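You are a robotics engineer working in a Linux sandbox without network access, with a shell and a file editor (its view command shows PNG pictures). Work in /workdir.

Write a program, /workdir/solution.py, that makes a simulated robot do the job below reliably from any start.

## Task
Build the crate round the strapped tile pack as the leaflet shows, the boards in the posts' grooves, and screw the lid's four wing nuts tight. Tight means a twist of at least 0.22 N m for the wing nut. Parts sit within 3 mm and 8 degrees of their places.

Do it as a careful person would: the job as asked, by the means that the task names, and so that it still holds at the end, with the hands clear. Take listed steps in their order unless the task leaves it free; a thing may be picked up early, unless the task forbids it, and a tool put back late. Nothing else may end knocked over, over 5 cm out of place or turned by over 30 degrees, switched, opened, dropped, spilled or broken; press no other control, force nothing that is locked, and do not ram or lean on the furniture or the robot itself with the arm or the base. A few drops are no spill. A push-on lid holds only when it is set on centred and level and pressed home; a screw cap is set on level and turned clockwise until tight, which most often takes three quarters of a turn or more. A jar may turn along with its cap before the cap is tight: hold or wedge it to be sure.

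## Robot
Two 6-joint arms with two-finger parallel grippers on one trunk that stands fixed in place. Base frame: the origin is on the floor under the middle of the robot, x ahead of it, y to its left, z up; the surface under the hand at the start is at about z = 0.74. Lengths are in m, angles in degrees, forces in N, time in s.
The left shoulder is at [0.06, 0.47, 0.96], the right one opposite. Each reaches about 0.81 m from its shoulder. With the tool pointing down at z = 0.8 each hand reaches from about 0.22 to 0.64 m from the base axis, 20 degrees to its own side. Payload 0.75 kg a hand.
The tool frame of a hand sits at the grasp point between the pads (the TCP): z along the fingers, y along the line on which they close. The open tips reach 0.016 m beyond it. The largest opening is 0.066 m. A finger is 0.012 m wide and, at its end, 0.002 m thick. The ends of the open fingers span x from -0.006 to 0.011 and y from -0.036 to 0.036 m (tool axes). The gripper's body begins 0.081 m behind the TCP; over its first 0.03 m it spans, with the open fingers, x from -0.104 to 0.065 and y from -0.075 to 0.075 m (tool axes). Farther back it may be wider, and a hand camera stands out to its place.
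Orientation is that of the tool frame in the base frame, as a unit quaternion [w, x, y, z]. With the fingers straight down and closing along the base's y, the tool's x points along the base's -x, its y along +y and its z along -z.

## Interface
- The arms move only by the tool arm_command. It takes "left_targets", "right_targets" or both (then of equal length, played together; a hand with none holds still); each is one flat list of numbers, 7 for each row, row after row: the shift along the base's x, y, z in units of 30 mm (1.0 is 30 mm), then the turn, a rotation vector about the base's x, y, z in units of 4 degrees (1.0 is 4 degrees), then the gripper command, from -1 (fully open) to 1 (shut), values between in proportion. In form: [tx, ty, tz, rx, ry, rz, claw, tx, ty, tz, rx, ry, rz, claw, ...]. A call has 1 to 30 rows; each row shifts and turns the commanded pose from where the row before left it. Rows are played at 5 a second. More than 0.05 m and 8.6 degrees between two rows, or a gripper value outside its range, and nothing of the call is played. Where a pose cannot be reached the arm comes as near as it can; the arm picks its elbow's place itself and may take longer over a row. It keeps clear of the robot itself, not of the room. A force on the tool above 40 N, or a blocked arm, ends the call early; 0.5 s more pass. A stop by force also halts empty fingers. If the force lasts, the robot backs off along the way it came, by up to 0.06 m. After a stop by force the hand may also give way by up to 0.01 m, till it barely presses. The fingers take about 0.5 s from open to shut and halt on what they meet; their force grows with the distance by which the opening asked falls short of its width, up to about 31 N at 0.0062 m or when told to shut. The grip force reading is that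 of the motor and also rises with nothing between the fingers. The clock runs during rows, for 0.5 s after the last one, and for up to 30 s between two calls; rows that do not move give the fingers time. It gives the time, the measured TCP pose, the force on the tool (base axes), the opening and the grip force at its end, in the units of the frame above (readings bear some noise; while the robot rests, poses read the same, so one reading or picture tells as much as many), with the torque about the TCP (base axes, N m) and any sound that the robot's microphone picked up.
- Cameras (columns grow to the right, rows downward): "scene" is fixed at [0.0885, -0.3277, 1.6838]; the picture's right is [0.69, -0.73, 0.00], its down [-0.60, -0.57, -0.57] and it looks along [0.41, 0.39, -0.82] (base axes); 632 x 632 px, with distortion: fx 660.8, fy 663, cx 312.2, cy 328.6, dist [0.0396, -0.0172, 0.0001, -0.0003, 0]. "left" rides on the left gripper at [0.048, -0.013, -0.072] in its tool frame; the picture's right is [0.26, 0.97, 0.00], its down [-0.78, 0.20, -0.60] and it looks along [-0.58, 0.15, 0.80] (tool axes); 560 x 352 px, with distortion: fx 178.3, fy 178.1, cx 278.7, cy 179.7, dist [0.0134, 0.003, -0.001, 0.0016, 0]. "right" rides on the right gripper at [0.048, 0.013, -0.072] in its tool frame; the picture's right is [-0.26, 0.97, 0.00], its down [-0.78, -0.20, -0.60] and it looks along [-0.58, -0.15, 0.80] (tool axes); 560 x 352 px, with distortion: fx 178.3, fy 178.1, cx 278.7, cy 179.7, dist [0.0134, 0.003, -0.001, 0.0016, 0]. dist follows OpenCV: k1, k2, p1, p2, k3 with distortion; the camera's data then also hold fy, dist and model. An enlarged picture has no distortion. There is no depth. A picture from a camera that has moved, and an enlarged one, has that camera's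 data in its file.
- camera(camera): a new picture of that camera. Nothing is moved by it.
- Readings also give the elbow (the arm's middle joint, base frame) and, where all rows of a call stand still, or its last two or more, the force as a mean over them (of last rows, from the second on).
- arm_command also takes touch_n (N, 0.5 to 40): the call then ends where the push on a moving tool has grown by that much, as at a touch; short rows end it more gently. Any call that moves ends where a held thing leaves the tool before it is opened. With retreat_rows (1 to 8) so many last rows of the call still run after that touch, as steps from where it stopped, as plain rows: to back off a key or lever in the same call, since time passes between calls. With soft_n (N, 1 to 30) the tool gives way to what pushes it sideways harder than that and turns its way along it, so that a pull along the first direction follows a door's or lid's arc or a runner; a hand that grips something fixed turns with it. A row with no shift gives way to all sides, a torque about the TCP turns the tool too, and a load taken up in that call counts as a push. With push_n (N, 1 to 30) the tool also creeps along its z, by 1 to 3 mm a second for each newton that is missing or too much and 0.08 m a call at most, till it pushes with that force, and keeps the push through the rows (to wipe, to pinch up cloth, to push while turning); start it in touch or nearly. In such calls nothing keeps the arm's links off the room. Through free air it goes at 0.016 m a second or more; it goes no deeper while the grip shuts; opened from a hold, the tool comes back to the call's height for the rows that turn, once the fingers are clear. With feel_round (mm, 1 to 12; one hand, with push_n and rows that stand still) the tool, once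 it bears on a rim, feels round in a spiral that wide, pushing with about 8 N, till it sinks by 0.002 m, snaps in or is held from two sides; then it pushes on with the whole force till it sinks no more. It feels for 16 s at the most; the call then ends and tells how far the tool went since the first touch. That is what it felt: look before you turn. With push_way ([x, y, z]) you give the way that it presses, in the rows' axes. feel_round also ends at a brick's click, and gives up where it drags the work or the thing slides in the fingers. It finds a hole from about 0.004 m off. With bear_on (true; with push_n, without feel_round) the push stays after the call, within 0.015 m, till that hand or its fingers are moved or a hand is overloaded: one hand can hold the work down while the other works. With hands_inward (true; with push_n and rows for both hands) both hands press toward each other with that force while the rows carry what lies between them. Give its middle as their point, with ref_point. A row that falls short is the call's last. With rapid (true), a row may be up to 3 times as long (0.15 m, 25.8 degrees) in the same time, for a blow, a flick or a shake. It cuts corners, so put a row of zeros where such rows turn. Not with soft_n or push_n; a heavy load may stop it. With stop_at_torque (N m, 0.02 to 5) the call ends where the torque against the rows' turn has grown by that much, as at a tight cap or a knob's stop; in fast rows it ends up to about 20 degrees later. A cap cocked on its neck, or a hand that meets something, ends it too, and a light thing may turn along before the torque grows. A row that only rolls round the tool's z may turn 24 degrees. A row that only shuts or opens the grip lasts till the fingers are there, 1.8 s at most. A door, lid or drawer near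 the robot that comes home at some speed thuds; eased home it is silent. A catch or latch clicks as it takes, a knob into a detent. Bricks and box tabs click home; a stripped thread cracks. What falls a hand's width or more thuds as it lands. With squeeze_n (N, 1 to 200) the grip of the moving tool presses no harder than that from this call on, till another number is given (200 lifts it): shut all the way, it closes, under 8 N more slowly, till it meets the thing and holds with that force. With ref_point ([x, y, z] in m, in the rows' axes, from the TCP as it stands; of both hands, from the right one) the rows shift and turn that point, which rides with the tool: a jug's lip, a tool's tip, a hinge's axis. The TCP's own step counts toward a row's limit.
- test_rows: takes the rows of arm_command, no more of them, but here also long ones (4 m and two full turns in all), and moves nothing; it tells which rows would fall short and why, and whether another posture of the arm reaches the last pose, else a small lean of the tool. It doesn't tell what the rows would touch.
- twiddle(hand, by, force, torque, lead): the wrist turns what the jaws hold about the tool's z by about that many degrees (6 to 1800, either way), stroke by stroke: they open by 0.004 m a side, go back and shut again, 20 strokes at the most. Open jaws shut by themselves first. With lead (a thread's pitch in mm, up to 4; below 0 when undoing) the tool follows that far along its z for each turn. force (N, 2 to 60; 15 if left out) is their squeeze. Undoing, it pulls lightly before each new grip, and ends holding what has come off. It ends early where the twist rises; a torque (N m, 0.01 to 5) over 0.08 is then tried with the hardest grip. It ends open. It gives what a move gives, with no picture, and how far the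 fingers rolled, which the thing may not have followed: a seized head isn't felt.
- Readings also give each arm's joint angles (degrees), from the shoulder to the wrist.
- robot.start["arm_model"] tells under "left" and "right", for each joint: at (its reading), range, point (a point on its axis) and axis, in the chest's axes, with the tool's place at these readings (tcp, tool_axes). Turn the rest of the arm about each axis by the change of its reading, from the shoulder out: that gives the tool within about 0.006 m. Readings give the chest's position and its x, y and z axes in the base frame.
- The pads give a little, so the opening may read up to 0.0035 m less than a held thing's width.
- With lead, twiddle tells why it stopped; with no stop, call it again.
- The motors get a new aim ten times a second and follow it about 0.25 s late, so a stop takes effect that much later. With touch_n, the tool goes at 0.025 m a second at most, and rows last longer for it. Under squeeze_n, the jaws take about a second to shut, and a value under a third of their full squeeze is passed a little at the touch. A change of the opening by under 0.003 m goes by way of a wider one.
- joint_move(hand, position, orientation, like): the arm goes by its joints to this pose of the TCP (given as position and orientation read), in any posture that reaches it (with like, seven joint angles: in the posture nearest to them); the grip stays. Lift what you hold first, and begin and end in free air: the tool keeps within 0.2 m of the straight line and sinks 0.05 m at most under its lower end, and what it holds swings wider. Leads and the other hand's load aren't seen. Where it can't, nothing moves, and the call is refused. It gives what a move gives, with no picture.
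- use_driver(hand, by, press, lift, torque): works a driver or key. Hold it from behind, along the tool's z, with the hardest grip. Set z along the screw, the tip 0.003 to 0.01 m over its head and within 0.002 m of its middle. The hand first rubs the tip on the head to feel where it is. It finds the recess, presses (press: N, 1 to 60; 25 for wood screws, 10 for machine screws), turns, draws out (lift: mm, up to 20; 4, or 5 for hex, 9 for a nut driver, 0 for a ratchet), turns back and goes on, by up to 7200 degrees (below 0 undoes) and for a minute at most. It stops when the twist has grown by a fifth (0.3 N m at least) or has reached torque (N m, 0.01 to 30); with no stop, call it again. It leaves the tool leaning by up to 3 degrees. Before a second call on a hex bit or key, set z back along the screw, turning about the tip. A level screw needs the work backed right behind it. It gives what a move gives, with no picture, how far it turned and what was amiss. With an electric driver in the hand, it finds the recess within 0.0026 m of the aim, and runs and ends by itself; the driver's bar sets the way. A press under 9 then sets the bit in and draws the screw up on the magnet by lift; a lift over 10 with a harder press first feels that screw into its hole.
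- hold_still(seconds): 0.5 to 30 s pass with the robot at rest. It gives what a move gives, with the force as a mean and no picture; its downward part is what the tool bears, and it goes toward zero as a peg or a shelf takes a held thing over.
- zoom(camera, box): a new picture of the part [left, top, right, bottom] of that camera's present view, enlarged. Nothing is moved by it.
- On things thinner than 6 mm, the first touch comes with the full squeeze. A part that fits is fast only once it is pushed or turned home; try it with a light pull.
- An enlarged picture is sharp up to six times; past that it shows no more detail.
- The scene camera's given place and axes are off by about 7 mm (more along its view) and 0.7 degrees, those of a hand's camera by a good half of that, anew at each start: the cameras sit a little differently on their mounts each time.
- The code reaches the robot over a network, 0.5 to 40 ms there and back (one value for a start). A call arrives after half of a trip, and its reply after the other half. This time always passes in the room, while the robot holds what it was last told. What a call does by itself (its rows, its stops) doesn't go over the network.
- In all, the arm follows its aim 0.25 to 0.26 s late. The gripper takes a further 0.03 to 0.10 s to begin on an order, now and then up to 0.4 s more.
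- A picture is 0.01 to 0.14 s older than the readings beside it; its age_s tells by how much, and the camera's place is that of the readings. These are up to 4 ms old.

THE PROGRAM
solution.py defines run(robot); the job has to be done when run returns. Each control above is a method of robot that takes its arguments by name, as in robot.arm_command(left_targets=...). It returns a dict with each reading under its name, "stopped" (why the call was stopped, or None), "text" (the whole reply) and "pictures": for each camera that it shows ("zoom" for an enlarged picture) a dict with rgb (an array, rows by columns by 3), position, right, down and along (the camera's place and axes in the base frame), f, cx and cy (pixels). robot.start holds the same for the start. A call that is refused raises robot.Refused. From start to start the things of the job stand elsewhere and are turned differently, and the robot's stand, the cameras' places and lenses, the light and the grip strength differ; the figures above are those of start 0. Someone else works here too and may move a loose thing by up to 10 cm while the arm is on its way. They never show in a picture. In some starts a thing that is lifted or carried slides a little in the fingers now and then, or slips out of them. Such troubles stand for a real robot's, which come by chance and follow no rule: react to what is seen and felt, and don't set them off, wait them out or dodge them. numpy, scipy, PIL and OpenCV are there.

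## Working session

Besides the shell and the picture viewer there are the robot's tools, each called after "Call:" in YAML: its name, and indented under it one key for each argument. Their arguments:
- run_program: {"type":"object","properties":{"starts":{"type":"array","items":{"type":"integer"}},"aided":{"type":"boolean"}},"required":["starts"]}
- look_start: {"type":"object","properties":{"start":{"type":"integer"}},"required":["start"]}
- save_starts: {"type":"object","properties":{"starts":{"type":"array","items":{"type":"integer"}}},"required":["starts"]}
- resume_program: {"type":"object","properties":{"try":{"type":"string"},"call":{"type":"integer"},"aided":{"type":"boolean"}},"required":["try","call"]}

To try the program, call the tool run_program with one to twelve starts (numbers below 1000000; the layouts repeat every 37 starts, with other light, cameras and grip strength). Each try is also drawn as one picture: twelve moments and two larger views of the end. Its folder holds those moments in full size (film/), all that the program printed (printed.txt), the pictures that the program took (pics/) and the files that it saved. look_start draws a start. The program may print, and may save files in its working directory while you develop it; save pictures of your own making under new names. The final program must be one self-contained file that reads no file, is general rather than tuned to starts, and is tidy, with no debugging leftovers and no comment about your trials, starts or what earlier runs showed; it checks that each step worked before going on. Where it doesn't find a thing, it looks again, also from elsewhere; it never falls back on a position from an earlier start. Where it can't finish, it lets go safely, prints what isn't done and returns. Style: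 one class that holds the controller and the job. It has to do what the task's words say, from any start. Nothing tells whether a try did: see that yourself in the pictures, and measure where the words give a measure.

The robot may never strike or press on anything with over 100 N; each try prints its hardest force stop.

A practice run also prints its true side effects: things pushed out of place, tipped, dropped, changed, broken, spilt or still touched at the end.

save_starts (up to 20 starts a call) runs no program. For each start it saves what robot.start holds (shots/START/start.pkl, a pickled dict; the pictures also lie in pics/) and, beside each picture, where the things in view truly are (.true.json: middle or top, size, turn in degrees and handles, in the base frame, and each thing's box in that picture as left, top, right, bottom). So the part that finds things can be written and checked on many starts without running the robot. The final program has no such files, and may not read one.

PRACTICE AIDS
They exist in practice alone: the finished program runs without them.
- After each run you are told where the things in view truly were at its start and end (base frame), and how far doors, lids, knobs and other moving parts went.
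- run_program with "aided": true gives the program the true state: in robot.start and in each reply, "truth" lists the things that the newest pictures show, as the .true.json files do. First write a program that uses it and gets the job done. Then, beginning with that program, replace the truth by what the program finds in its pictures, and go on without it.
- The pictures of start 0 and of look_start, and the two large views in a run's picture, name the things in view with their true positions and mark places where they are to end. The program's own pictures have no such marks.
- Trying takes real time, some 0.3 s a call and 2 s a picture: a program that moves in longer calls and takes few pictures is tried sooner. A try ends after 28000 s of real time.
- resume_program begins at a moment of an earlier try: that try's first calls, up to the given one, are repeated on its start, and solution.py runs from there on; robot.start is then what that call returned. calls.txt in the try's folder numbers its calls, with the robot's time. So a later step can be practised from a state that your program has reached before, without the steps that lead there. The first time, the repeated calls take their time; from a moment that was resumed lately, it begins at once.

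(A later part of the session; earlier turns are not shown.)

```bash
cd /workdir/src; cat d_room.py; cat ../dev/devc.py; cat ../dev/rp.py
```

```text
# ---------------------------------------------------------------- room to move, holds and seats

MAP_CORNER, MAP_SIZE = np.array([0.0, -0.9]), (1100, 1800)
TIGHT, ROOMY, WIDE = (2, 1.5), (4, 2), (16, 18)
HAND_BALLS = np.array([(0, -30, -20), (0, 30, -20), (0, -50, -85), (0, 50, -85), (40, 0, -85), (-85, 0, -118),
                       (-10, 0, -130), (-10, 0, -190)]) * MM
PAD = np.array([2, 0, 8]) * MM
RELEASE = 7 * MM
STROKE_END = 145 * DEG
TWIST = 0.32
SPANNER, WING_LAG = 21.5 * MM, 49 * DEG
QUICK_STROKES = 9
CAMERA_DOUBT = spread_of(2, 2, 0.4, 0.4)


def height_map(things, margins):
    """The height of what stands on each square millimetre of the table, grown sideways and upward by the margins."""
    heights, pieces = np.full(MAP_SIZE, TABLE, np.float32), []
    for thing in things:
        pieces += [(apply(thing.T, box_corners(box[:3], box[3:])), margins[0]) for box in thing.shape.solids]
        pieces += [(apply(thing.T, [(x, y, z1)] * 2), margins[0] + r / MM) for x, y, _, z1, r in thing.shape.rods]
    for corners, margin in sorted(pieces, key=lambda piece: piece[0][:, 2].max()):
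        hull = cv2.convexHull(np.round((corners[:, :2] - MAP_CORNER) / MM).astype(np.int32)[:, ::-1].copy())
        cv2.fillConvexPoly(heights, hull, float(corners[:, 2].max()))
        cv2.polylines(heights, [hull], True, float(corners[:, 2].max()), int(2 * margin))
    return heights + margins[1] * MM


def room_map(things, front):
    """How far each square millimetre of the table is from the things and from the line x = front."""
    free = height_map(things, (1, 0)) < TABLE + MM
    free[:int((front - MAP_CORNER[0]) / MM)] = False
    return cv2.distanceTransform(free.astype(np.uint8), cv2.DIST_L2, 5) * MM


def looked_up(chart, points):
    cells = np.clip(np.round((points[..., :2] - MAP_CORNER) / MM).astype(int), 0, np.array(MAP_SIZE) - 1)
    return chart[cells[..., 0], cells[..., 1]]


def rise_to_clear(heights, points):
    """How far the points have to rise to be above the map; less than zero where they are."""
    return float((looked_up(heights, points) - points[:, 2]).max())


def spread_on_table(places, points):
    """Where points lie that ride on things at the given places (x, y, yaw)."""
    x, y, yaw = np.moveaxis(places, -1, 0)[..., None]
    c, s = np.cos(yaw), np.sin(yaw)
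    return np.stack([x + c * points[:, 0] - s * points[:, 1], y + s * points[:, 0] + c * points[:, 1]], axis=-1)


def footprint(shape, spacing=0.016):
    """Points all over the patch of table that a shape covers."""
    return np.array(list(itertools.product(*(np.linspace(low, high, int((high - low) / spacing) + 2)
                                             for low, high in zip(shape.low[:2], shape.high[:2])))))


def cheapest_paths(tolls, start):
    """Costs from the start to all cells of a grid with a toll for each cell, and the cell before each on the way."""
    cells, links = np.arange(tolls.size).reshape(tolls.shape), []
    for step in list(itertools.product((-1, 0, 1), repeat=tolls.ndim))[:3 ** tolls.ndim // 2]:
        a, b = (cells[tuple(slice(max(way * d, 0), n + min(way * d, 0)) for d, n in zip(step, tolls.shape))].ravel() for way in (1, -1))
        costs = (tolls.flat[a] + tolls.flat[b]) / 2 * np.linalg.norm(step)
        links.append(np.array([costs, a, b])[:, costs < np.inf])
    costs, a, b = np.hstack(links)
    graph = coo_matrix((costs, (a.astype(int), b.astype(int))), (tolls.size,) * 2)
    return csgraph.dijkstra(graph, directed=False, indices=start, return_predecessors=True)


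def without(things, *left_out):
    return [thing for thing in things if not any(thing is other for other in left_out)]


def built_on(T, parts):
    """Seated parts as things, for a base that has the pose T."""
    return [Record(shape=part.shape, T=T @ part.seat, spread=spread_of(2, 1, 0.5, 2)) for part in parts]


def arm_points(stand, q, gap, load=None):
    """Points on the gripper, on the underside of the forearm, and on a load that is given in the tool's axes."""
    T, elbow, wrist, axes = arm_chain(stand, q)
    forearm = np.linspace(wrist, elbow, 12)[:, None] + np.outer([-0.03, 0, 0.03], axes[1]) - 0.04 * UP
    points = gripper_shape(round(gap / MM)).points
    return np.vstack([apply(T, points if load is None else np.vstack([points, load])), forearm.reshape(-1, 3)])


def arm_balls(stand, q):
    """Middles of balls, 4 cm in radius, that cover an arm from the elbow on."""
    T, elbow, wrist, _ = arm_chain(stand, q)
    return np.vstack([apply(T, HAND_BALLS), np.linspace(wrist, elbow, 6)])


def swept_balls(arm, goals):
    return np.vstack([arm_balls(arm.stand, joints_for(arm.stand, goal)) for goal in goals])


def room_between(balls, others):
    return np.linalg.norm(balls[:, None] - others, axis=2).min() - 0.08


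def make_holds(places, headings, width, opening, heavy=False):
    """Ways to hold a part: the tool's pose in the part's axes, leaning about the line on which the fingers close."""
    return [Record(G=pointing(np.array(place) * MM, heading * DEG, tilt * DEG) @ pose(-PAD), width=width * MM,
                   opening=opening * MM, tilt=tilt, heavy=heavy, square=None,
                   cost=abs(tilt) / 30 + (tilt / 45) ** 2 + (abs(place[0]) + place[2] - places[0][2]) / 25 + 0.3 * (tilt < 0))
            for place in places for heading in headings for tilt in range(-60, 61, 10)]


def aslant(hold, angle):
    """A hold that leans sideways by some degrees, for a part that is too far for the square one."""
    G = raised(hold.G @ pose(PAD, rotation([angle * DEG, 0, 0])) @ pose(-PAD), min(abs(angle) * 0.3, 4) * MM)
    return Record(G=G, width=hold.width, opening=hold.opening + abs(angle) * 0.35 * MM, tilt=hold.tilt, heavy=hold.heavy,
                  square=hold, cost=hold.cost + abs(angle) / 4)


HOLDS = {
    "pack": make_holds([(0, 0, 82)], (0, 180), 23.5, 42, heavy=True),
    "post": make_holds([(0, 0, 72), (0, 0, 87)], (0, 90, 180, 270), 30, 46),
    "long board": make_holds([(x, 0, 41) for x in (-40, -20, 0, 20, 40)], (0, 180), 8, 24),
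    "short board": make_holds([(x, 0, 41) for x in (-24, -12, 0, 12, 24)], (0, 180), 8, 24),
    "lid": make_holds([(0, 0, 22)], (0, 180), 21.6, 40),
    "nut": (make_holds([(0, -1, 13)], [90], 38, 52) + make_holds([(0, 1, 13)], [270], 38, 52)
            + make_holds([(-15.5, 0, 16.5), (15.5, 0, 16.5)], (0, 180), 4.2, 26)),
}
CORNERS = [(-75, -55), (75, -55), (75, 55), (-75, 55)]
LID_SPOTS = np.array([(0, 45, 140), (0, -45, 140), (66, 0, 140), (-66, 0, 140)]) * MM
ROD_HOLDS = [Record(G=pointing(np.array([*corner, 130]) * MM, heading * DEG, tilt * DEG) @ pose(-PAD), width=7.4 * MM,
                    opening=28 * MM, heavy=False, square=None, cost=tilt / 60, corner=(corner[0] * MM, corner[1] * MM))
             for corner in CORNERS for heading in range(0, 360, 20) for tilt in range(0, 61, 15)]


FEET = {name: np.array(points) * MM for name, points in {
    "pack": [(-49, 0, 0), (49, 0, 0)], "post": [(0, 0, 0)], "long board": [(-64, 0, 0), (64, 0, 0)],
    "short board": [(-44, 0, 0), (44, 0, 0)], "lid": [(-75, -55, 0), (75, -55, 0), (75, 55, 0), (-75, 55, 0)], "nut": [(0, 0, 0)]}.items()}


def easiest_first(ways):
    return sorted((way for way in ways if way.cost < np.inf), key=lambda way: way.cost)


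def stretch_cost(elbow):
    """How awkward an arm is whose elbow is bent no more than that."""
    return np.maximum(0.0, 55 - elbow / DEG) / 15 + (np.maximum(0.0, 44 - elbow / DEG) / 4) ** 2


def least_costs(ways, poses):
    """For each pose of a part and each way of holding it, a cost that it cannot be cheaper than."""
    costs = []
    for way in ways:
        wrist = (way.hold.square or way.hold).G @ [0, 0, -HAND_LENGTH, 1]
        spans = np.linalg.norm((poses @ wrist)[:, :3] + 0.045 * UP - way.arm.stand[:3, 3], axis=1)
        elbows = ARM_BEND + np.arccos(np.clip((spans ** 2 - UPPER_ARM ** 2 - FOREARM ** 2) / (2 * UPPER_ARM * FOREARM), -1, 1))
        costs.append(way.cost + (way.hold.square or way.hold).cost + np.where(elbows > JOINT_LOW[2], stretch_cost(elbows), np.inf))
    return np.array(costs).T


def clearing(part, hold):
    """How far above a hold the tool has its fingertips well clear of the part's top."""
    return apply(part.T, part.shape.corners)[:, 2].max() - apply(part.T @ hold.G, PAD)[2] + 0.017


def gripping(arm, hold):
    return arm.gap > 1.2 * MM and abs(arm.gap - hold.width + MM) < 3.5 * MM


def burdened(arm):
    return arm.held is not None and arm.hold.heavy


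def standing_hold(arm):
    """The tool's pose in the axes of its part, raised where the fingertips would reach below the part's foot."""
    G = inverse(arm.grip)
    return raised(G, max(0, 3 * MM - apply(G, gripper_shape(round(arm.gap / MM)).points)[:, 2].min()))


def centred(grip, hold):
    """A part's pose in the tool's axes, once the closing fingers have squared it up between them."""
    normal = grip[:3, :3] @ hold.G[:3, 1]
    squared = pose(PAD) @ pose(R=rotation(np.cross(normal, [0, 1, 0]))) @ pose(-PAD) @ grip
    return pose([0, -apply(squared, hold.G[:3, 3])[1], 0]) @ squared


def make_seat(kind, place, yaws, mouth, play, hover=18, fall=0, bite=2.5):
    """A part's place in the crate, in mm.

    mouth is the height at which the part begins to be guided, bite how far below that it surely is, play how far off it
    may come to the mouth, and fall how far it may slide down by itself.
    """
    return Record(kind=kind, poses=[pose(np.array(place) * MM, turn_z(yaw * DEG)) for yaw in yaws],
                  mouth=mouth * MM, play=play * MM, hover=hover * MM, fall=fall * MM, bite=bite * MM)


STEPS = [
    ("the tile pack", [make_seat("pack", (0, 0, 28), (0, 180), 44, 1.3)]),
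    ("the posts", [make_seat("post", (*corner, 28), [90 * k], 151, 0.9) for k, corner in enumerate(CORNERS)]),
    *((name, [make_seat("short board", (x, 0, z), (90, 270), 132, 1.0, 30, 55) for x in (-75, 75)]
       + [make_seat("long board", (0, y, z), (0, 180), 132, 1.0, 30, 55) for y in (-55, 55)])
      for name, z in (("the lower boards", 28), ("the upper boards", 80))),
    ("the lid", [make_seat("lid", (0, 0, 132), (0, 180), 151, 1.0)]),
    ("the wing nuts", [make_seat("nut", (*corner, 140), range(0, 360, 15), 151, 0.8, bite=1.3) for corner in CORNERS]),
]
from exp import *
import os,sys
class Counting:
    def __init__(s,robot,n=0): s._r=robot; s.n=n; s.start=robot.start; s.Refused=robot.Refused; s.time=robot.start['time']; s.last=robot.start
    def __getattr__(s,k):
        f=getattr(s._r,k)
        def g(*a,**kw):
            s.n+=1; r=f(*a,**kw); s.time=r.get('time',s.time); s.last=r if 'left_contact_force' in r else s.last; s.truth=r.get('truth') or getattr(s,'truth',None); return r
        return g
def dump(c):
    os.makedirs('ck',exist_ok=True)
    pickle.dump({k:v for k,v in vars(c).items() if k not in('robot','log')},open('ck/%d.pkl'%c.robot.n,'wb'))
def load(cls,robot,path):
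    c=cls.__new__(cls); vars(c).update(pickle.load(open(path,'rb'))); c.robot=Counting(robot,int(os.path.basename(path)[:-4]))
    c.base.shape=BASE
    for p in c.seated: p.place=p.place and min((s for _,ss in STEPS for s in ss if s.kind==p.kind),key=lambda s:np.linalg.norm((s.poses[0]-p.seat)[:3,3]))
    for p in c.loose+c.seated: p.shape=KINDS[p.kind].shape
    return c
def f1(x): return np.array2string(np.asarray(x,float),precision=1,suppress_small=True,separator=' ').replace('\n','')
def pc(A,B):
    x=pose_change(inverse(A)@B); return f1(x[:3]/MM)+f1(x[3:]/DEG)
class Dev(CrateBuilder):
    pics=True; keep=False
    def say(c,*a,loud=False):
        open('log.txt','a').write(' '.join(map(str,['%d %.0fs'%(c.robot.n,c.robot.time),*a]))+'\n')
        if loud: print('%d %.0fs'%(c.robot.n,c.robot.time),*a,flush=True)
    def shot(c,tag,ims,n=2):
        if c.pics:
            os.makedirs('dbg',exist_ok=True); save('dbg/%04d_%s.jpg'%(c.robot.n,tag),ims,n)
    def trace(c,tag,*a):
        if tag=='calibrated': c.say(a[0].hand,a[1],'err max %.1f'%a[2].max())
        elif tag=='survey': pickle.dump([slim(v) for v in a[0] if v],open('survey%d.pkl'%c.robot.n,'wb'))
        elif tag=='over': c.say('  over',f1(a[0]/MM),f1(a[1]/DEG))
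        elif tag=='refit':
            v,part,fit,others=a; c.say('refit',part.kind,pc(part.T,fit.T),'%.2f/%.2f/%d'%(fit.score,fit.weakest,fit.count)); c.shot(tag,[draw(v,fit.shape,fit.T,others=others)],1)
        elif tag=='grip':
            v,arm,fit=a; c.say('grip',arm.hand,pc(c.load(arm).T,fit.T),'%.2f/%.2f/%d'%(fit.score,fit.weakest,fit.count)); c.shot(tag,[draw(v,fit.shape,fit.T)],1)
        elif tag=='measure':
            fits,things,others,views,arm=a
            if c.keep or fits[1].shape.high[2]<0.035: os.makedirs('ms',exist_ok=True); pickle.dump(dict(things=things,others=others,views=[slim(v) for v in views],tool=c.tool(arm),hold=arm.hold),open('ms/%d.pkl'%c.robot.n,'wb'))
            c.say('measure',' | '.join(pc(t.T,f.T)+' %.2f/%d'%(f.score,f.count) for f,t in zip(fits,things)),'cam',pc(c.camera(c.arms[0]) if apart(c.camera(c.arms[0]),fits[0].views[-1].camera)[0]<0.05 else c.camera(c.arms[1]),fits[0].views[-1].camera))
            ims=[]
            if c.pics:
                for v in fits[0].views:
                    im=v.rgb.copy()
                    for k,f in enumerate(fits): draw(v,f.shape,f.T,im,[(0,255,255),(0,255,0),(255,0,255),(255,0,255)][min(k,3)],others=[*others,*fits[:k],*fits[k+1:]])
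                    ims.append(im)
            c.shot(tag,ims)
        elif tag=='seated': c.say('seated',pc(a[1],a[0].T),'%.2f'%a[0].score)
        elif tag in('align','grasp','shut','down'): c.say(tag,f1(np.asarray(a[0])/MM))
        elif tag=='pull': c.say('pull',' '.join('%.0f'%(100*t) for t in a[0][1:]))
        elif tag=='sight': pass
        elif tag=='stock':
            name,guess,close,fit,others=a; c.say('stock',name,f1([*fit.T[:2,3]/MM,yaw_of(fit.T)/DEG]),'wide %.2f/%.2f close %.2f/%.2f n %.2f'%(guess.score,guess.weakest,fit.score,fit.weakest,fit.count/len(fit.shape.points)))
            os.makedirs('st',exist_ok=True); pickle.dump(dict(name=name,guess=Record(T=guess.T,score=guess.score),close=slim(close),T=fit.T,score=fit.score,weakest=fit.weakest,n=fit.count/len(fit.shape.points),others=others),open('st/%d.pkl'%c.robot.n,'wb'))
        elif tag=='plan':
            p=a[0]; dump(c); c.say('PLAN',p.part.kind,p.put.arm.hand,'tilt',p.put.hold.tilt,f1(p.put.S[:3,3]/MM),'from',f1(p.part.T[:2,3]/MM),'short %.0f cost %.1f'%(p.put.short/MM,p.cost))
        elif tag=='relay':
            p=a[0]; dump(c); c.say('RELAY',p.part.kind,p.take.arm.hand,'tilt',p.take.hold.tilt,f1(p.part.T[:2,3]/MM),f1(p.T[:2,3]/MM),'cost %.1f'%p.cost)
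        elif tag=='station':
            w,pins=a; dump(c); c.say('STATION',*[f1([*T[:2,3]/MM,yaw_of(T)/DEG]) for T in (w.path[0],w.path[-1])],'cost %.1f'%w.cost,[p.kind for p in w.hits],[(p.hold.corner,'%.1f'%p.cost) for p in pins or []],'front %.3f'%c.front)
        elif tag=='stroke':
            arm,put,st=a; c.say('stroke',f1((c.tool(arm)[:3,3]-apply(c.base.T,put.S[:3,3]))/MM),'q5 %.0f twist %.2f gap %.1f'%(arm.read[5]/DEG,arm.twist,arm.gap/MM),'Fo',c.robot.last[arm.other.hand+'_contact_force'],(st or '')[:60])
        elif tag=='trouble':
            import traceback; c.say('TROUBLE',a[0],[f.name for f in traceback.extract_tb(a[0].__traceback__)][1:],loud=True)
        else: c.say(tag,*a)
def begin(robot,cls=Dev):
    if robot.start['time']>0: return load(cls,robot,open('/workdir/dev/resume.txt').read().strip())
    return cls(Counting(robot))
"""replays the measures of one PLAN of a run from its pictures"""
from t_fc import *
import re,functools
@functools.lru_cache(None)
def index(run):
    zs=[int(l.split()[0]) for l in open(run+'/calls.txt') if l.split()[-1]=='zoom']
    return dict(zip(zs,sorted(int(os.path.basename(f).split('_')[0]) for f in glob.glob(run+'/pics/*_zoom.png'))))
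def raw(run,n):
    k=index(run)[n]; d=json.load(open('%s/pics/%03d_zoom.json'%(run,k))); d['rgb']=np.array(Image.open('%s/pics/%03d_zoom.png'%(run,k)).convert('RGB')); return d
def setread(a,d): a.read=joints_for(pose(SHOULDER[a.hand]),picture_pose(d)@inverse(a.stated_mount))
class Rp(Dev):
    pics=False
    def say(c,*a,**k): pass
    def trace(c,tag,*a):
        if tag=='measure': c.last=a
        if tag=='grip': c.lastgrip=a
    def snap(c,arm,points,margin=0.01,most=4.0,doubt=None):
        return make_view(c.queue.pop(0),c.camera(arm),c.screens(),doubt)
def plans(run,kinds):
    out=[];cur=None;prev='';L=open(run+'/log.txt').read().split('\n')
    for l in L:
        m=re.search(r'PLAN (.*?) (left|right) tilt (\S+) \[(.*?)\]',l)
        if m: cur=Record(run=run,n=int(l.split()[0]),kind=m[1],hand=m[2],tilt=int(m[3]),S=np.array(m[4].split(),float)*MM,ms=[],sc=[],gap=None); out.append(cur)
        if 'RELAY' in l: cur=None
        if cur and ' shut ' in l: cur.gap=float(l.split()[-1])*MM
        if cur and ' align ' in l: cur.ms.append(int(l.split()[0])); cur.sc.append(float(re.findall(r'(\d\.\d\d)/\d+',prev)[1]))
        prev=l
    return [p for p in out if p.kind in kinds and p.ms]
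def setup(p,cls=Rp):
    c=load(cls,Fake(),'%s/ck/%d.pkl'%(p.run,p.n)); c.mishaps=[]
    arm=c.arms[HANDS.index(p.hand)]; seat=min((s for _,ss in STEPS for s in ss if s.kind==p.kind),key=lambda s:np.linalg.norm(s.poses[0][:3,3]-p.S))
    k=5 if p.kind=='lid' else 4
    setread(arm,raw(p.run,p.ms[0]-k+1)); T=c.tool(arm)
    S,hold=min(((S,h) for S in seat.poses for h in HOLDS[p.kind] if h.tilt==p.tilt),key=lambda x:np.linalg.norm((c.base.T@x[0]@x[1].G-T)[:2,3])+0.1*apart(c.base.T@x[0]@x[1].G,T)[1]+0.5*abs((raised(c.base.T@x[0]@x[1].G,seat.mouth-x[0][2,3]+seat.hover)-T)[2,3]))
    part=next(q for q in c.loose if q.kind==p.kind); arm.held,arm.hold,arm.grip,arm.gap=part,hold,inverse(hold.G),p.gap; arm.other.gap=0.066
    for q in c.seated: q.score=0.6
    return c,Record(arm=arm,hold=hold,seat=seat,S=S,short=0),k
def step(c,put,p,n,k):
    c.queue=[raw(p.run,i) for i in range(n-k+1,n+1)]; setread(put.arm,c.queue[0]); setread(put.arm.other,c.queue[1])
    e,goal=c.errors_at_mouth(put); return e,goal
def replay(p,cls=Rp):
    c,put,k=setup(p,cls); out=[]
    for n in p.ms:
        try: e,goal=step(c,put,p,n,k)
        except RuntimeError as x: out.append(None); break
        fits=c.last[0]; feet=FEET[p.kind]; G=pose(put.hold.G[:3,3])
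        out.append(Record(n=n,score=fits[1].score,scores=[f.score for f in fits],e=e,err=apply(inverse(raised(goal,put.seat.mouth-put.S[2,3]))@fits[1].T,feet)-feet,
                          slip=pose_change(inverse(G)@put.hold.G@put.arm.grip@G),ims=None,last=c.last))
    return out
def show(o):
    fits,things,others,views,arm=o.last; ims=[]
    for v in fits[0].views:
        im=v.rgb.copy()
        for k,f in enumerate(fits): draw(v,f.shape,f.T,im,[(0,255,255),(0,255,0),(255,0,255),(255,0,255)][min(k,3)],others=[*others,*fits[:k],*fits[k+1:]])
        ims.append(im)
    return ims
def line(o): return 'lost' if o is None else '%d %s slip %s%s err %s'%(o.n,f1(np.array(o.scores)*100),f1(o.slip[:3]/MM),f1(o.slip[3:]/DEG),f1(o.err/MM))
if __name__=='__main__':
    p=[p for p in plans('../runs/'+sys.argv[1],HOLDS) if p.n==int(sys.argv[2])][0]
    if len(sys.argv)>3: p.ms=p.ms[:int(sys.argv[3])]
    O=replay(p)
    for o,s in zip(O,p.sc): print(s,line(o))
    save('a.png',show(O[0])[:3:2]+show(O[-1])[:3:2],2)
```

```bash
cd /workdir/runs/048_start45; grep -n "" log.txt | sed -n '/ PLAN long board/,$p' | grep -v "  over" | cut -c1-230 | head -70
```

```text
289:525 698s PLAN long board left tilt 0 [ 0. 55. 28.] from [490.  267.4] short 0 cost 2.5
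290:527 704s refit long board [-0.8  2.1  1. ][-0.   0.   0.2] 0.49/0.32/280
294:531 709s refit long board [-0.4 -0.2  0. ][-0.1  0.  -0.1] 0.54/0.00/248
295:532 711s grasp [-0.7  0.5 -0.5]
296:533 712s shut 6.7
297:535 714s grip left [0.8 0.1 1.6][ 0.2 -1.8 -0. ] 0.54/0.00/96
298:540 727s grip left [-0.4 -0.1  0.6][-0.   0.8  0. ] 0.55/0.00/97
299:543 727s measure [ 0.3 -0.2  0.8][-0.2 -0.2 -0.1] 0.51/1556 | [ 0.2 -0.2 -0.9][ 0.2  1.  -0.1] 0.51/670 | [-2.2 -1.1 -0. ][0.1 0.1 0.4] 0.50/716 | [0.3 0.5 0.7][ 0.1 -0.2 -0.4] 0.63/351 cam [0. 0. 0.][0. 0. 0.]
300:543 727s align [[ 3.5  3.5 29.8] [ 3.5  1.  26.1]]
307:551 740s grip left [ 0.3 -0.2  0.9][-0.  -0.6 -0. ] 0.50/0.00/99
308:554 740s measure [-0.3 -0.5  0.3][-0.3  0.1 -0. ] 0.52/1452 | [-1.5 -0.4 -1.4][ 0.2  0.3 -0.1] 0.51/688 | [-1.5 -0.9 -0.7][ 0.1 -0.   0.2] 0.49/610 | [ 0.5 -0.   0.3][-0.3 -0.3 -0.4] 0.62/391 cam [0. 0. 0.][0. 0. 0.]
309:554 740s align [[-1.5 -0.8  5. ] [-1.5 -0.2  4.9]]
313:558 747s grip left [ 0.3 -0.2  1.1][-0.  -0.7 -0. ] 0.51/0.00/98
314:561 747s measure [ 0.1 -0.3  0.5][-0.2 -0.1  0.1] 0.52/1426 | [-0.1 -0.4 -1.2][ 0.2  0.9 -0.1] 0.51/694 | [-2.3 -1.3 -0.5][0.1 0.  0.3] 0.51/594 | [0.5 0.4 0.2][-0.1 -0.2 -0.2] 0.64/370 cam [0. 0. 0.][0. 0. 0.]
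315:561 747s align [[ 0.6  0.3  4.4] [ 0.6 -0.3  4.1]]
316:563 750s grip left [ 0.4 -0.2  1.2][-0.1 -0.9 -0. ] 0.50/0.00/97
317:566 750s measure [ 0.2 -0.1  0.2][-0.2 -0.   0.2] 0.54/1390 | [-0.8 -0.4 -1.2][ 0.2  0.9 -0.1] 0.51/640 | [-1.7 -1.6 -0.6][ 0.1 -0.1  0.4] 0.50/564 | [0.4 0.4 0.1][-0.1 -0.2  0.1] 0.62/383 cam [0. 0. 0.][0. 0. 0.]
318:566 750s align [[ 0.   0.  -6.2] [ 0.  -0.2 -6. ]]
319:567 753s down [-0.3  0.5 -1.2]
320:568 755s down [ 0.2 -0.2  0.9]
321:569 757s down [0.2 0.5 1.3]
322:575 761s measure [ 0.   0.1 -0.1][-0.2 -0.3 -0.1] 0.52/1805 | [-0.1 -2.6 -0.7][-2.   0.8  0.6] 0.43/714 | [-2.1 -1.5 -1.3][0.1 0.2 0.2] 0.46/558 | [ 0.2 -0.1 -0.5][-0.1 -0.3 -1.8] 0.60/691 cam [0. 0. 0.][0. 0. 0.]
323:575 761s seated [ 1.3 -2.  -0.4][-2.2  0.5 -0.1] 0.43
324:575 761s PLAN long board left tilt 0 [  0. -55.  28.] from [526.8 254.8] short 0 cost 3.1
325:578 772s refit long board [-0.6  0.4  1.5][-0.3 -0.  -0.1] 0.51/0.42/271
328:581 775s refit long board [-0.  -0.   0.2][-0.2 -0.   0.1] 0.49/0.14/252
329:582 777s grasp [0.6 0.3 1.4]
330:583 778s shut 6.9
331:585 780s grip left [ 0.5 -0.6  0. ][-0.1 -1.1 -0.1] 0.52/0.00/98
332:590 794s grip left [ 0.1 -0.   0.3][ 0.1 -0.2 -0. ] 0.51/0.00/95
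333:593 794s measure [ 0.5 -0.5 -0.1][-0.6 -0.2  0.2] 0.48/2430 | [ 1.  -0.2 -2.9][ 0.3 -1.4 -0. ] 0.31/765 | [ 0.7 -2.3 -0.1][-0.   0.6  2. ] 0.47/658 | [ 0.2 -0.7  0.3][-0.7 -0.3  0.9] 0.49/287 cam [0. 0. 0.][0. 0. 0.]
334:593 794s align [[ 4.1 -0.7 23.5] [ 4.  -1.3 27.5]]
337:597 800s grip left [-0.4 -0.1  2.6][0.1 0.7 0. ] 0.59/0.00/99
338:600 800s measure [ 0.3 -0.3  0.1][-0.5 -0.1  0.2] 0.48/2326 | [ 1.7 -0.  -1.1][ 0.1 -2.9  0. ] 0.31/648 | [ 0.8 -1.7  0.1][-0.   0.5  2. ] 0.45/540 | [1.1 0.2 0.1][-0.3 -0.6 -0. ] 0.52/258 cam [0. 0. 0.][0. 0. 0.]
339:600 800s align [[0.9 0.2 3.2] [0.8 0.4 7.7]]
340:602 802s grip left [-1.4 -0.   0.9][-0.   3.3  0.1] 0.48/0.00/97
341:605 802s measure [ 0.2 -0.7  0. ][-0.4 -0.1  0. ] 0.48/2278 | [-0.6 -0.1 -1.3][ 0. -1.  0.] 0.26/648 | [-0.3 -0.3  0.5][0.3 0.4 1.9] 0.44/584 | [-0.1 -0.7  0.4][-0.5 -0.2  0.3] 0.52/259 cam [0. 0. 0.][0. 0. 0.]
342:605 802s align [[-2.6 -0.8 -0.9] [-2.7 -0.3 -5.8]]
350:615 818s grip left [-0.  -0.2  1.3][ 0.1  0.  -0. ] 0.62/0.00/96
351:618 818s measure [ 0.2 -0.3  0.1][-0.5 -0.1  0.2] 0.49/2312 | [ 1.4 -0.2 -1.7][ 0.2 -1.5 -0. ] 0.31/680 | [ 0.4 -0.4  0.7][0.3 0.6 1.3] 0.44/580 | [1.7 0.7 0.3][-0.3 -0.5  4.2] 0.47/270 cam [0. 0. 0.][0. 0. 0.]
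352:618 818s align [[ 1.5 -1.2 -1.5] [ 1.4 -0.3  1.5]]
358:625 830s grip left [-0.4 -0.2  2.2][0.1 0.9 0. ] 0.55/0.00/96
359:628 830s measure [0.1 0.  0.2][-0.4 -0.1  0.2] 0.49/2324 | [ 1.5 -0.1 -1.6][ 0.1 -3.  -0.1] 0.30/644 | [ 1.1 -1.9  0.2][ 0.1  0.5 -0.5] 0.47/526 | [1.7 1.  0.2][-0.2 -0.5  4.2] 0.47/249 cam [0. 0. 0.][0. 0. 0.]
360:628 830s align [[2.8 1.3 0.9] [2.6 1.2 7.6]]
368:638 846s grip left [-0.6 -0.   1.2][0.  1.4 0. ] 0.58/0.00/96
369:641 846s measure [ 0.2 -0.8  0.8][-0.5 -0.1  0. ] 0.49/2313 | [ 1.  -0.1 -1.8][ 0.1 -1.4 -0. ] 0.29/678 | [ 0.1 -2.   0.7][-0.   0.6 -0.8] 0.44/560 | [2.  0.6 0.8][ 0.  -0.4  4.4] 0.48/248 cam [0. 0. 0.][0. 0. 0.]
370:641 846s align [[ 0.2 -0.2  3.2] [ 0.2 -0.6  3.4]]
371:644 858s grip left [-0.6 -0.1  2. ][0.  1.4 0. ] 0.58/0.00/96
372:647 858s measure [ 0.3 -0.5 -0. ][-0.4 -0.1  0.1] 0.49/2286 | [ 0.8 -0.1 -1.4][ 0.1 -1.4 -0.1] 0.29/658 | [ 0.  -0.5  0.5][ 0.4  0.5 -2.1] 0.44/604 | [ 1.3 -0.4  0.4][-0.8 -0.3  0.4] 0.48/256 cam [0. 0. 0.][0. 0. 0.]
373:647 858s align [[ 1.5 -0.3 -1.6] [ 1.5 -1.1 -1.4]]
381:656 873s grip left [ 0.2 -0.3 -1.9][-0.1 -0.5 -0.1] 0.45/0.00/98
382:659 873s measure [ 0.3 -0.8  0.4][-0.5 -0.1  0. ] 0.48/2299 | [-0.3 -0.4 -1.4][ 0.1  0.3 -0.3] 0.45/698 | [-0.2 -1.3  0.5][ 0.   0.5 -2.2] 0.43/574 | [1.8 0.5 0.4][-0.5 -0.5  4.2] 0.47/246 cam [0. 0. 0.][0. 0. 0.]
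383:659 873s align [[-0.3 -0.1  2.6] [-0.3  0.2  3.5]]
384:662 885s grip left [-0.2 -0.2  3.2][ 0.1  0.3 -0. ] 0.55/0.00/97
385:665 885s measure [ 0.5 -0.4  0.1][-0.4 -0.2  0.1] 0.49/2299 | [-1.8 -0.3 -3. ][ 0.1  2.8 -0.4] 0.48/658 | [ 0.4 -0.5  0.4][ 0.   0.5 -4.4] 0.45/552 | [1.4 0.4 0.3][-0.5 -0.4  4.6] 0.46/252 cam [0. 0. 0.][0. 0. 0.]
386:665 885s align [[-1.6 -0.   0.7] [-1.8 -1.2 -6.4]]
390:671 896s grip left [ 0.4 -0.3  0.4][-0.  -0.9 -0.1] 0.45/0.00/102
391:674 896s measure [-0.   0.3  0.6][-0.5 -0.1  0.3] 0.47/2381 | [-1.3 -0.3 -0.8][ 0.2  0.9 -0.3] 0.45/702 | [ 1.4 -0.5  0.7][ 0.1  0.5 -4.3] 0.45/568 | [1.7 1.3 0.7][-0.4 -0.5  4.3] 0.46/256 cam [0. 0. 0.][0. 0. 0.]
392:674 896s align [[-0.7  0.1  5.8] [-0.7  0.   5.8]]
393:677 908s grip left [-0.  -0.   5.1][ 0.1 -0.3  0. ] 0.55/0.00/101
394:680 908s measure [ 0.3 -0.6 -0.1][-0.6 -0.2  0.1] 0.49/2313 | [ 2.3 -0.1 -0.9][ 0.2 -0.3 -0. ] 0.30/676 | [ 0.3 -0.5  0.3][-0.   0.6 -4.4] 0.45/514 | [ 1.2 -0.1  0.3][-0.4 -0.1  2.8] 0.48/270 cam [0. 0. 0.][0. 0. 0.]
395:680 908s align [[ 2.7  1.1  0.2] [ 2.7 -0.3  1.5]]
403:689 925s grip left [ 0.1 -0.2  0.9][ 0.1 -0.1 -0. ] 0.61/0.00/95
404:692 925s measure [ 0.2 -0.3  0.2][-0.6 -0.1  0.3] 0.48/2284 | [-0.3 -0.2 -1.7][ 0.2 -1.3 -0.1] 0.33/650 | [0.7 0.1 0.7][ 0.1  0.6 -4.2] 0.43/622 | [2.  0.8 0.4][ 0.  -0.3  4.5] 0.49/250 cam [0. 0. 0.][0. 0. 0.]
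405:692 925s align [[-1.9  0.4  2.7] [-1.9  0.8  5.8]]
406:695 937s grip left [-0.9 -0.1  1.6][-0.   2.1  0. ] 0.46/0.00/97
407:698 937s measure [ 0.2 -0.5  0.1][-0.4 -0.1  0. ] 0.49/2277 | [-0.6 -0.1 -1.1][ 0.  -0.9 -0.1] 0.26/638 | [0.  0.3 0.5][ 0.3  0.3 -3.8] 0.45/584 | [ 1.  -0.6  0.3][-0.5 -0.2 -2.8] 0.49/263 cam [0. 0. 0.][0. 0. 0.]
408:698 937s align [[-0.4 -0.2 -2. ] [-0.4 -0.8 -4.4]]
415:706 952s grip left [ 0.4 -0.2  1.1][ 0. -1. -0.] 0.58/0.00/96
416:709 952s measure [ 0.2 -0.8  0.2][-0.4 -0.1 -0.1] 0.49/2287 | [ 1.8 -0.3 -1.6][ 0.1 -1.7 -0.1] 0.33/646 | [-0.5 -0.3  0.4][ 0.1  0.5 -3.8] 0.45/550 | [ 0.7 -0.5  0.5][-0.5 -0.2 -1.6] 0.47/270 cam [0. 0. 0.][0. 0. 0.]
```

```bash
cd /workdir/dev; OMP_NUM_THREADS=1 python3 rp.py 048_start45 575
```

```text
0.31 593 [48.1 44.7 47.4 48.6] slip [ 0.9  0.4 -3.6][-0.1  0.2 -0.2] err [[-2.1  1.6 22.5] [-2.1  0.9 23.8]]
0.31 600 [48.3 47.2 46.  52. ] slip [ 1.9  0.8 -4.6][-0.4  0.5 -0.2] err [[ 3.2  0.3 -1.8] [ 3.1  0.1  3.3]]
0.26 605 [48.4 45.3 44.7 49.9] slip [ 1.6  0.6 -4.3][-0.2 -1.4 -0.1] err [[  6.3   0.8 -13.8] [  5.6   1.   -0.5]]
0.31 618 [48.8 47.5 44.5 46.7] slip [ 1.1  0.6 -3.8][-0.2  1.1 -0.3] err [[ 0.4  0.8 -4.6] [ 0.4  1.2 -1.4]]
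0.3 628 [48.7 47.3 47.9 48.1] slip [ 1.9  0.6 -4.1][-0.2  2.3 -0.3] err [[ 0.5 -0.6 -0.5] [ 0.5 -1.2  1.2]]
0.29 641 [48.6 45.7 44.1 46.8] slip [ 1.4  0.5 -3.6][-0.2  2.7 -0.1] err [[ 2.5  1.  -3. ] [ 2.3  0.3  4.2]]
0.29 647 [48.9 46.6 45.5 48.1] slip [ 1.6  0.5 -4. ][-0.2  2.3 -0.4] err [[ 1.2  1.7 -9.1] [ 0.9 -0.  -0.9]]
0.45 659 [47.6 45.  43.4 46.7] slip [ 2.2  0.5 -3.9][-0.1  6.3 -0.3] err [[ 0.5 -0.1  3.4] [ 0.5  0.1  2.5]]
0.48 665 [48.8 47.7 45.2 46.7] slip [ 1.5  0.4 -3.7][-0.2  3.1 -0.5] err [[ 1.9  1.3 -6.6] [ 1.6 -0.2  0.7]]
0.45 674 [47.1 44.8 45.  46.5] slip [ 2.4  0.5 -4. ][-0.2  3.4 -0.3] err [[ 0.7  0.   5.8] [ 0.7 -0.   5.8]]
0.3 680 [49.2 46.4 45.7 48.7] slip [ 0.9  0.5 -3. ][-0.3  0.4 -0.3] err [[ 0.9  0.8 -5.6] [ 0.7 -1.   1. ]]
0.33 692 [48.3 46.5 43.6 49.4] slip [ 2.4  0.6 -3.8][-0.3  2.2 -0.4] err [[ 5.1 -0.4 -0.8] [ 5.1 -0.4  3.2]]
0.26 698 [49.2 45.6 45.6 49.1] slip [ 1.5  0.5 -3.2][-0.1  0.4 -0.3] err [[  2.8   1.1 -11.8] [  2.3   0.4  -0.8]]
0.33 709 [49.7 46.7 45.3 46.7] slip [ 2.6  0.6 -3.5][-0.1  4.1 -0.3] err [[ 0.7 -0.2  1.9] [ 0.7 -0.3  2.1]]
0.26 715 [45.6 44.9 44.6 47.9] slip [ 3.9  0.7 -3.7][-0.6 -0.  -0.5] err [[  7.8   1.6 -17.3] [  6.8   0.4  -1.8]]
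```

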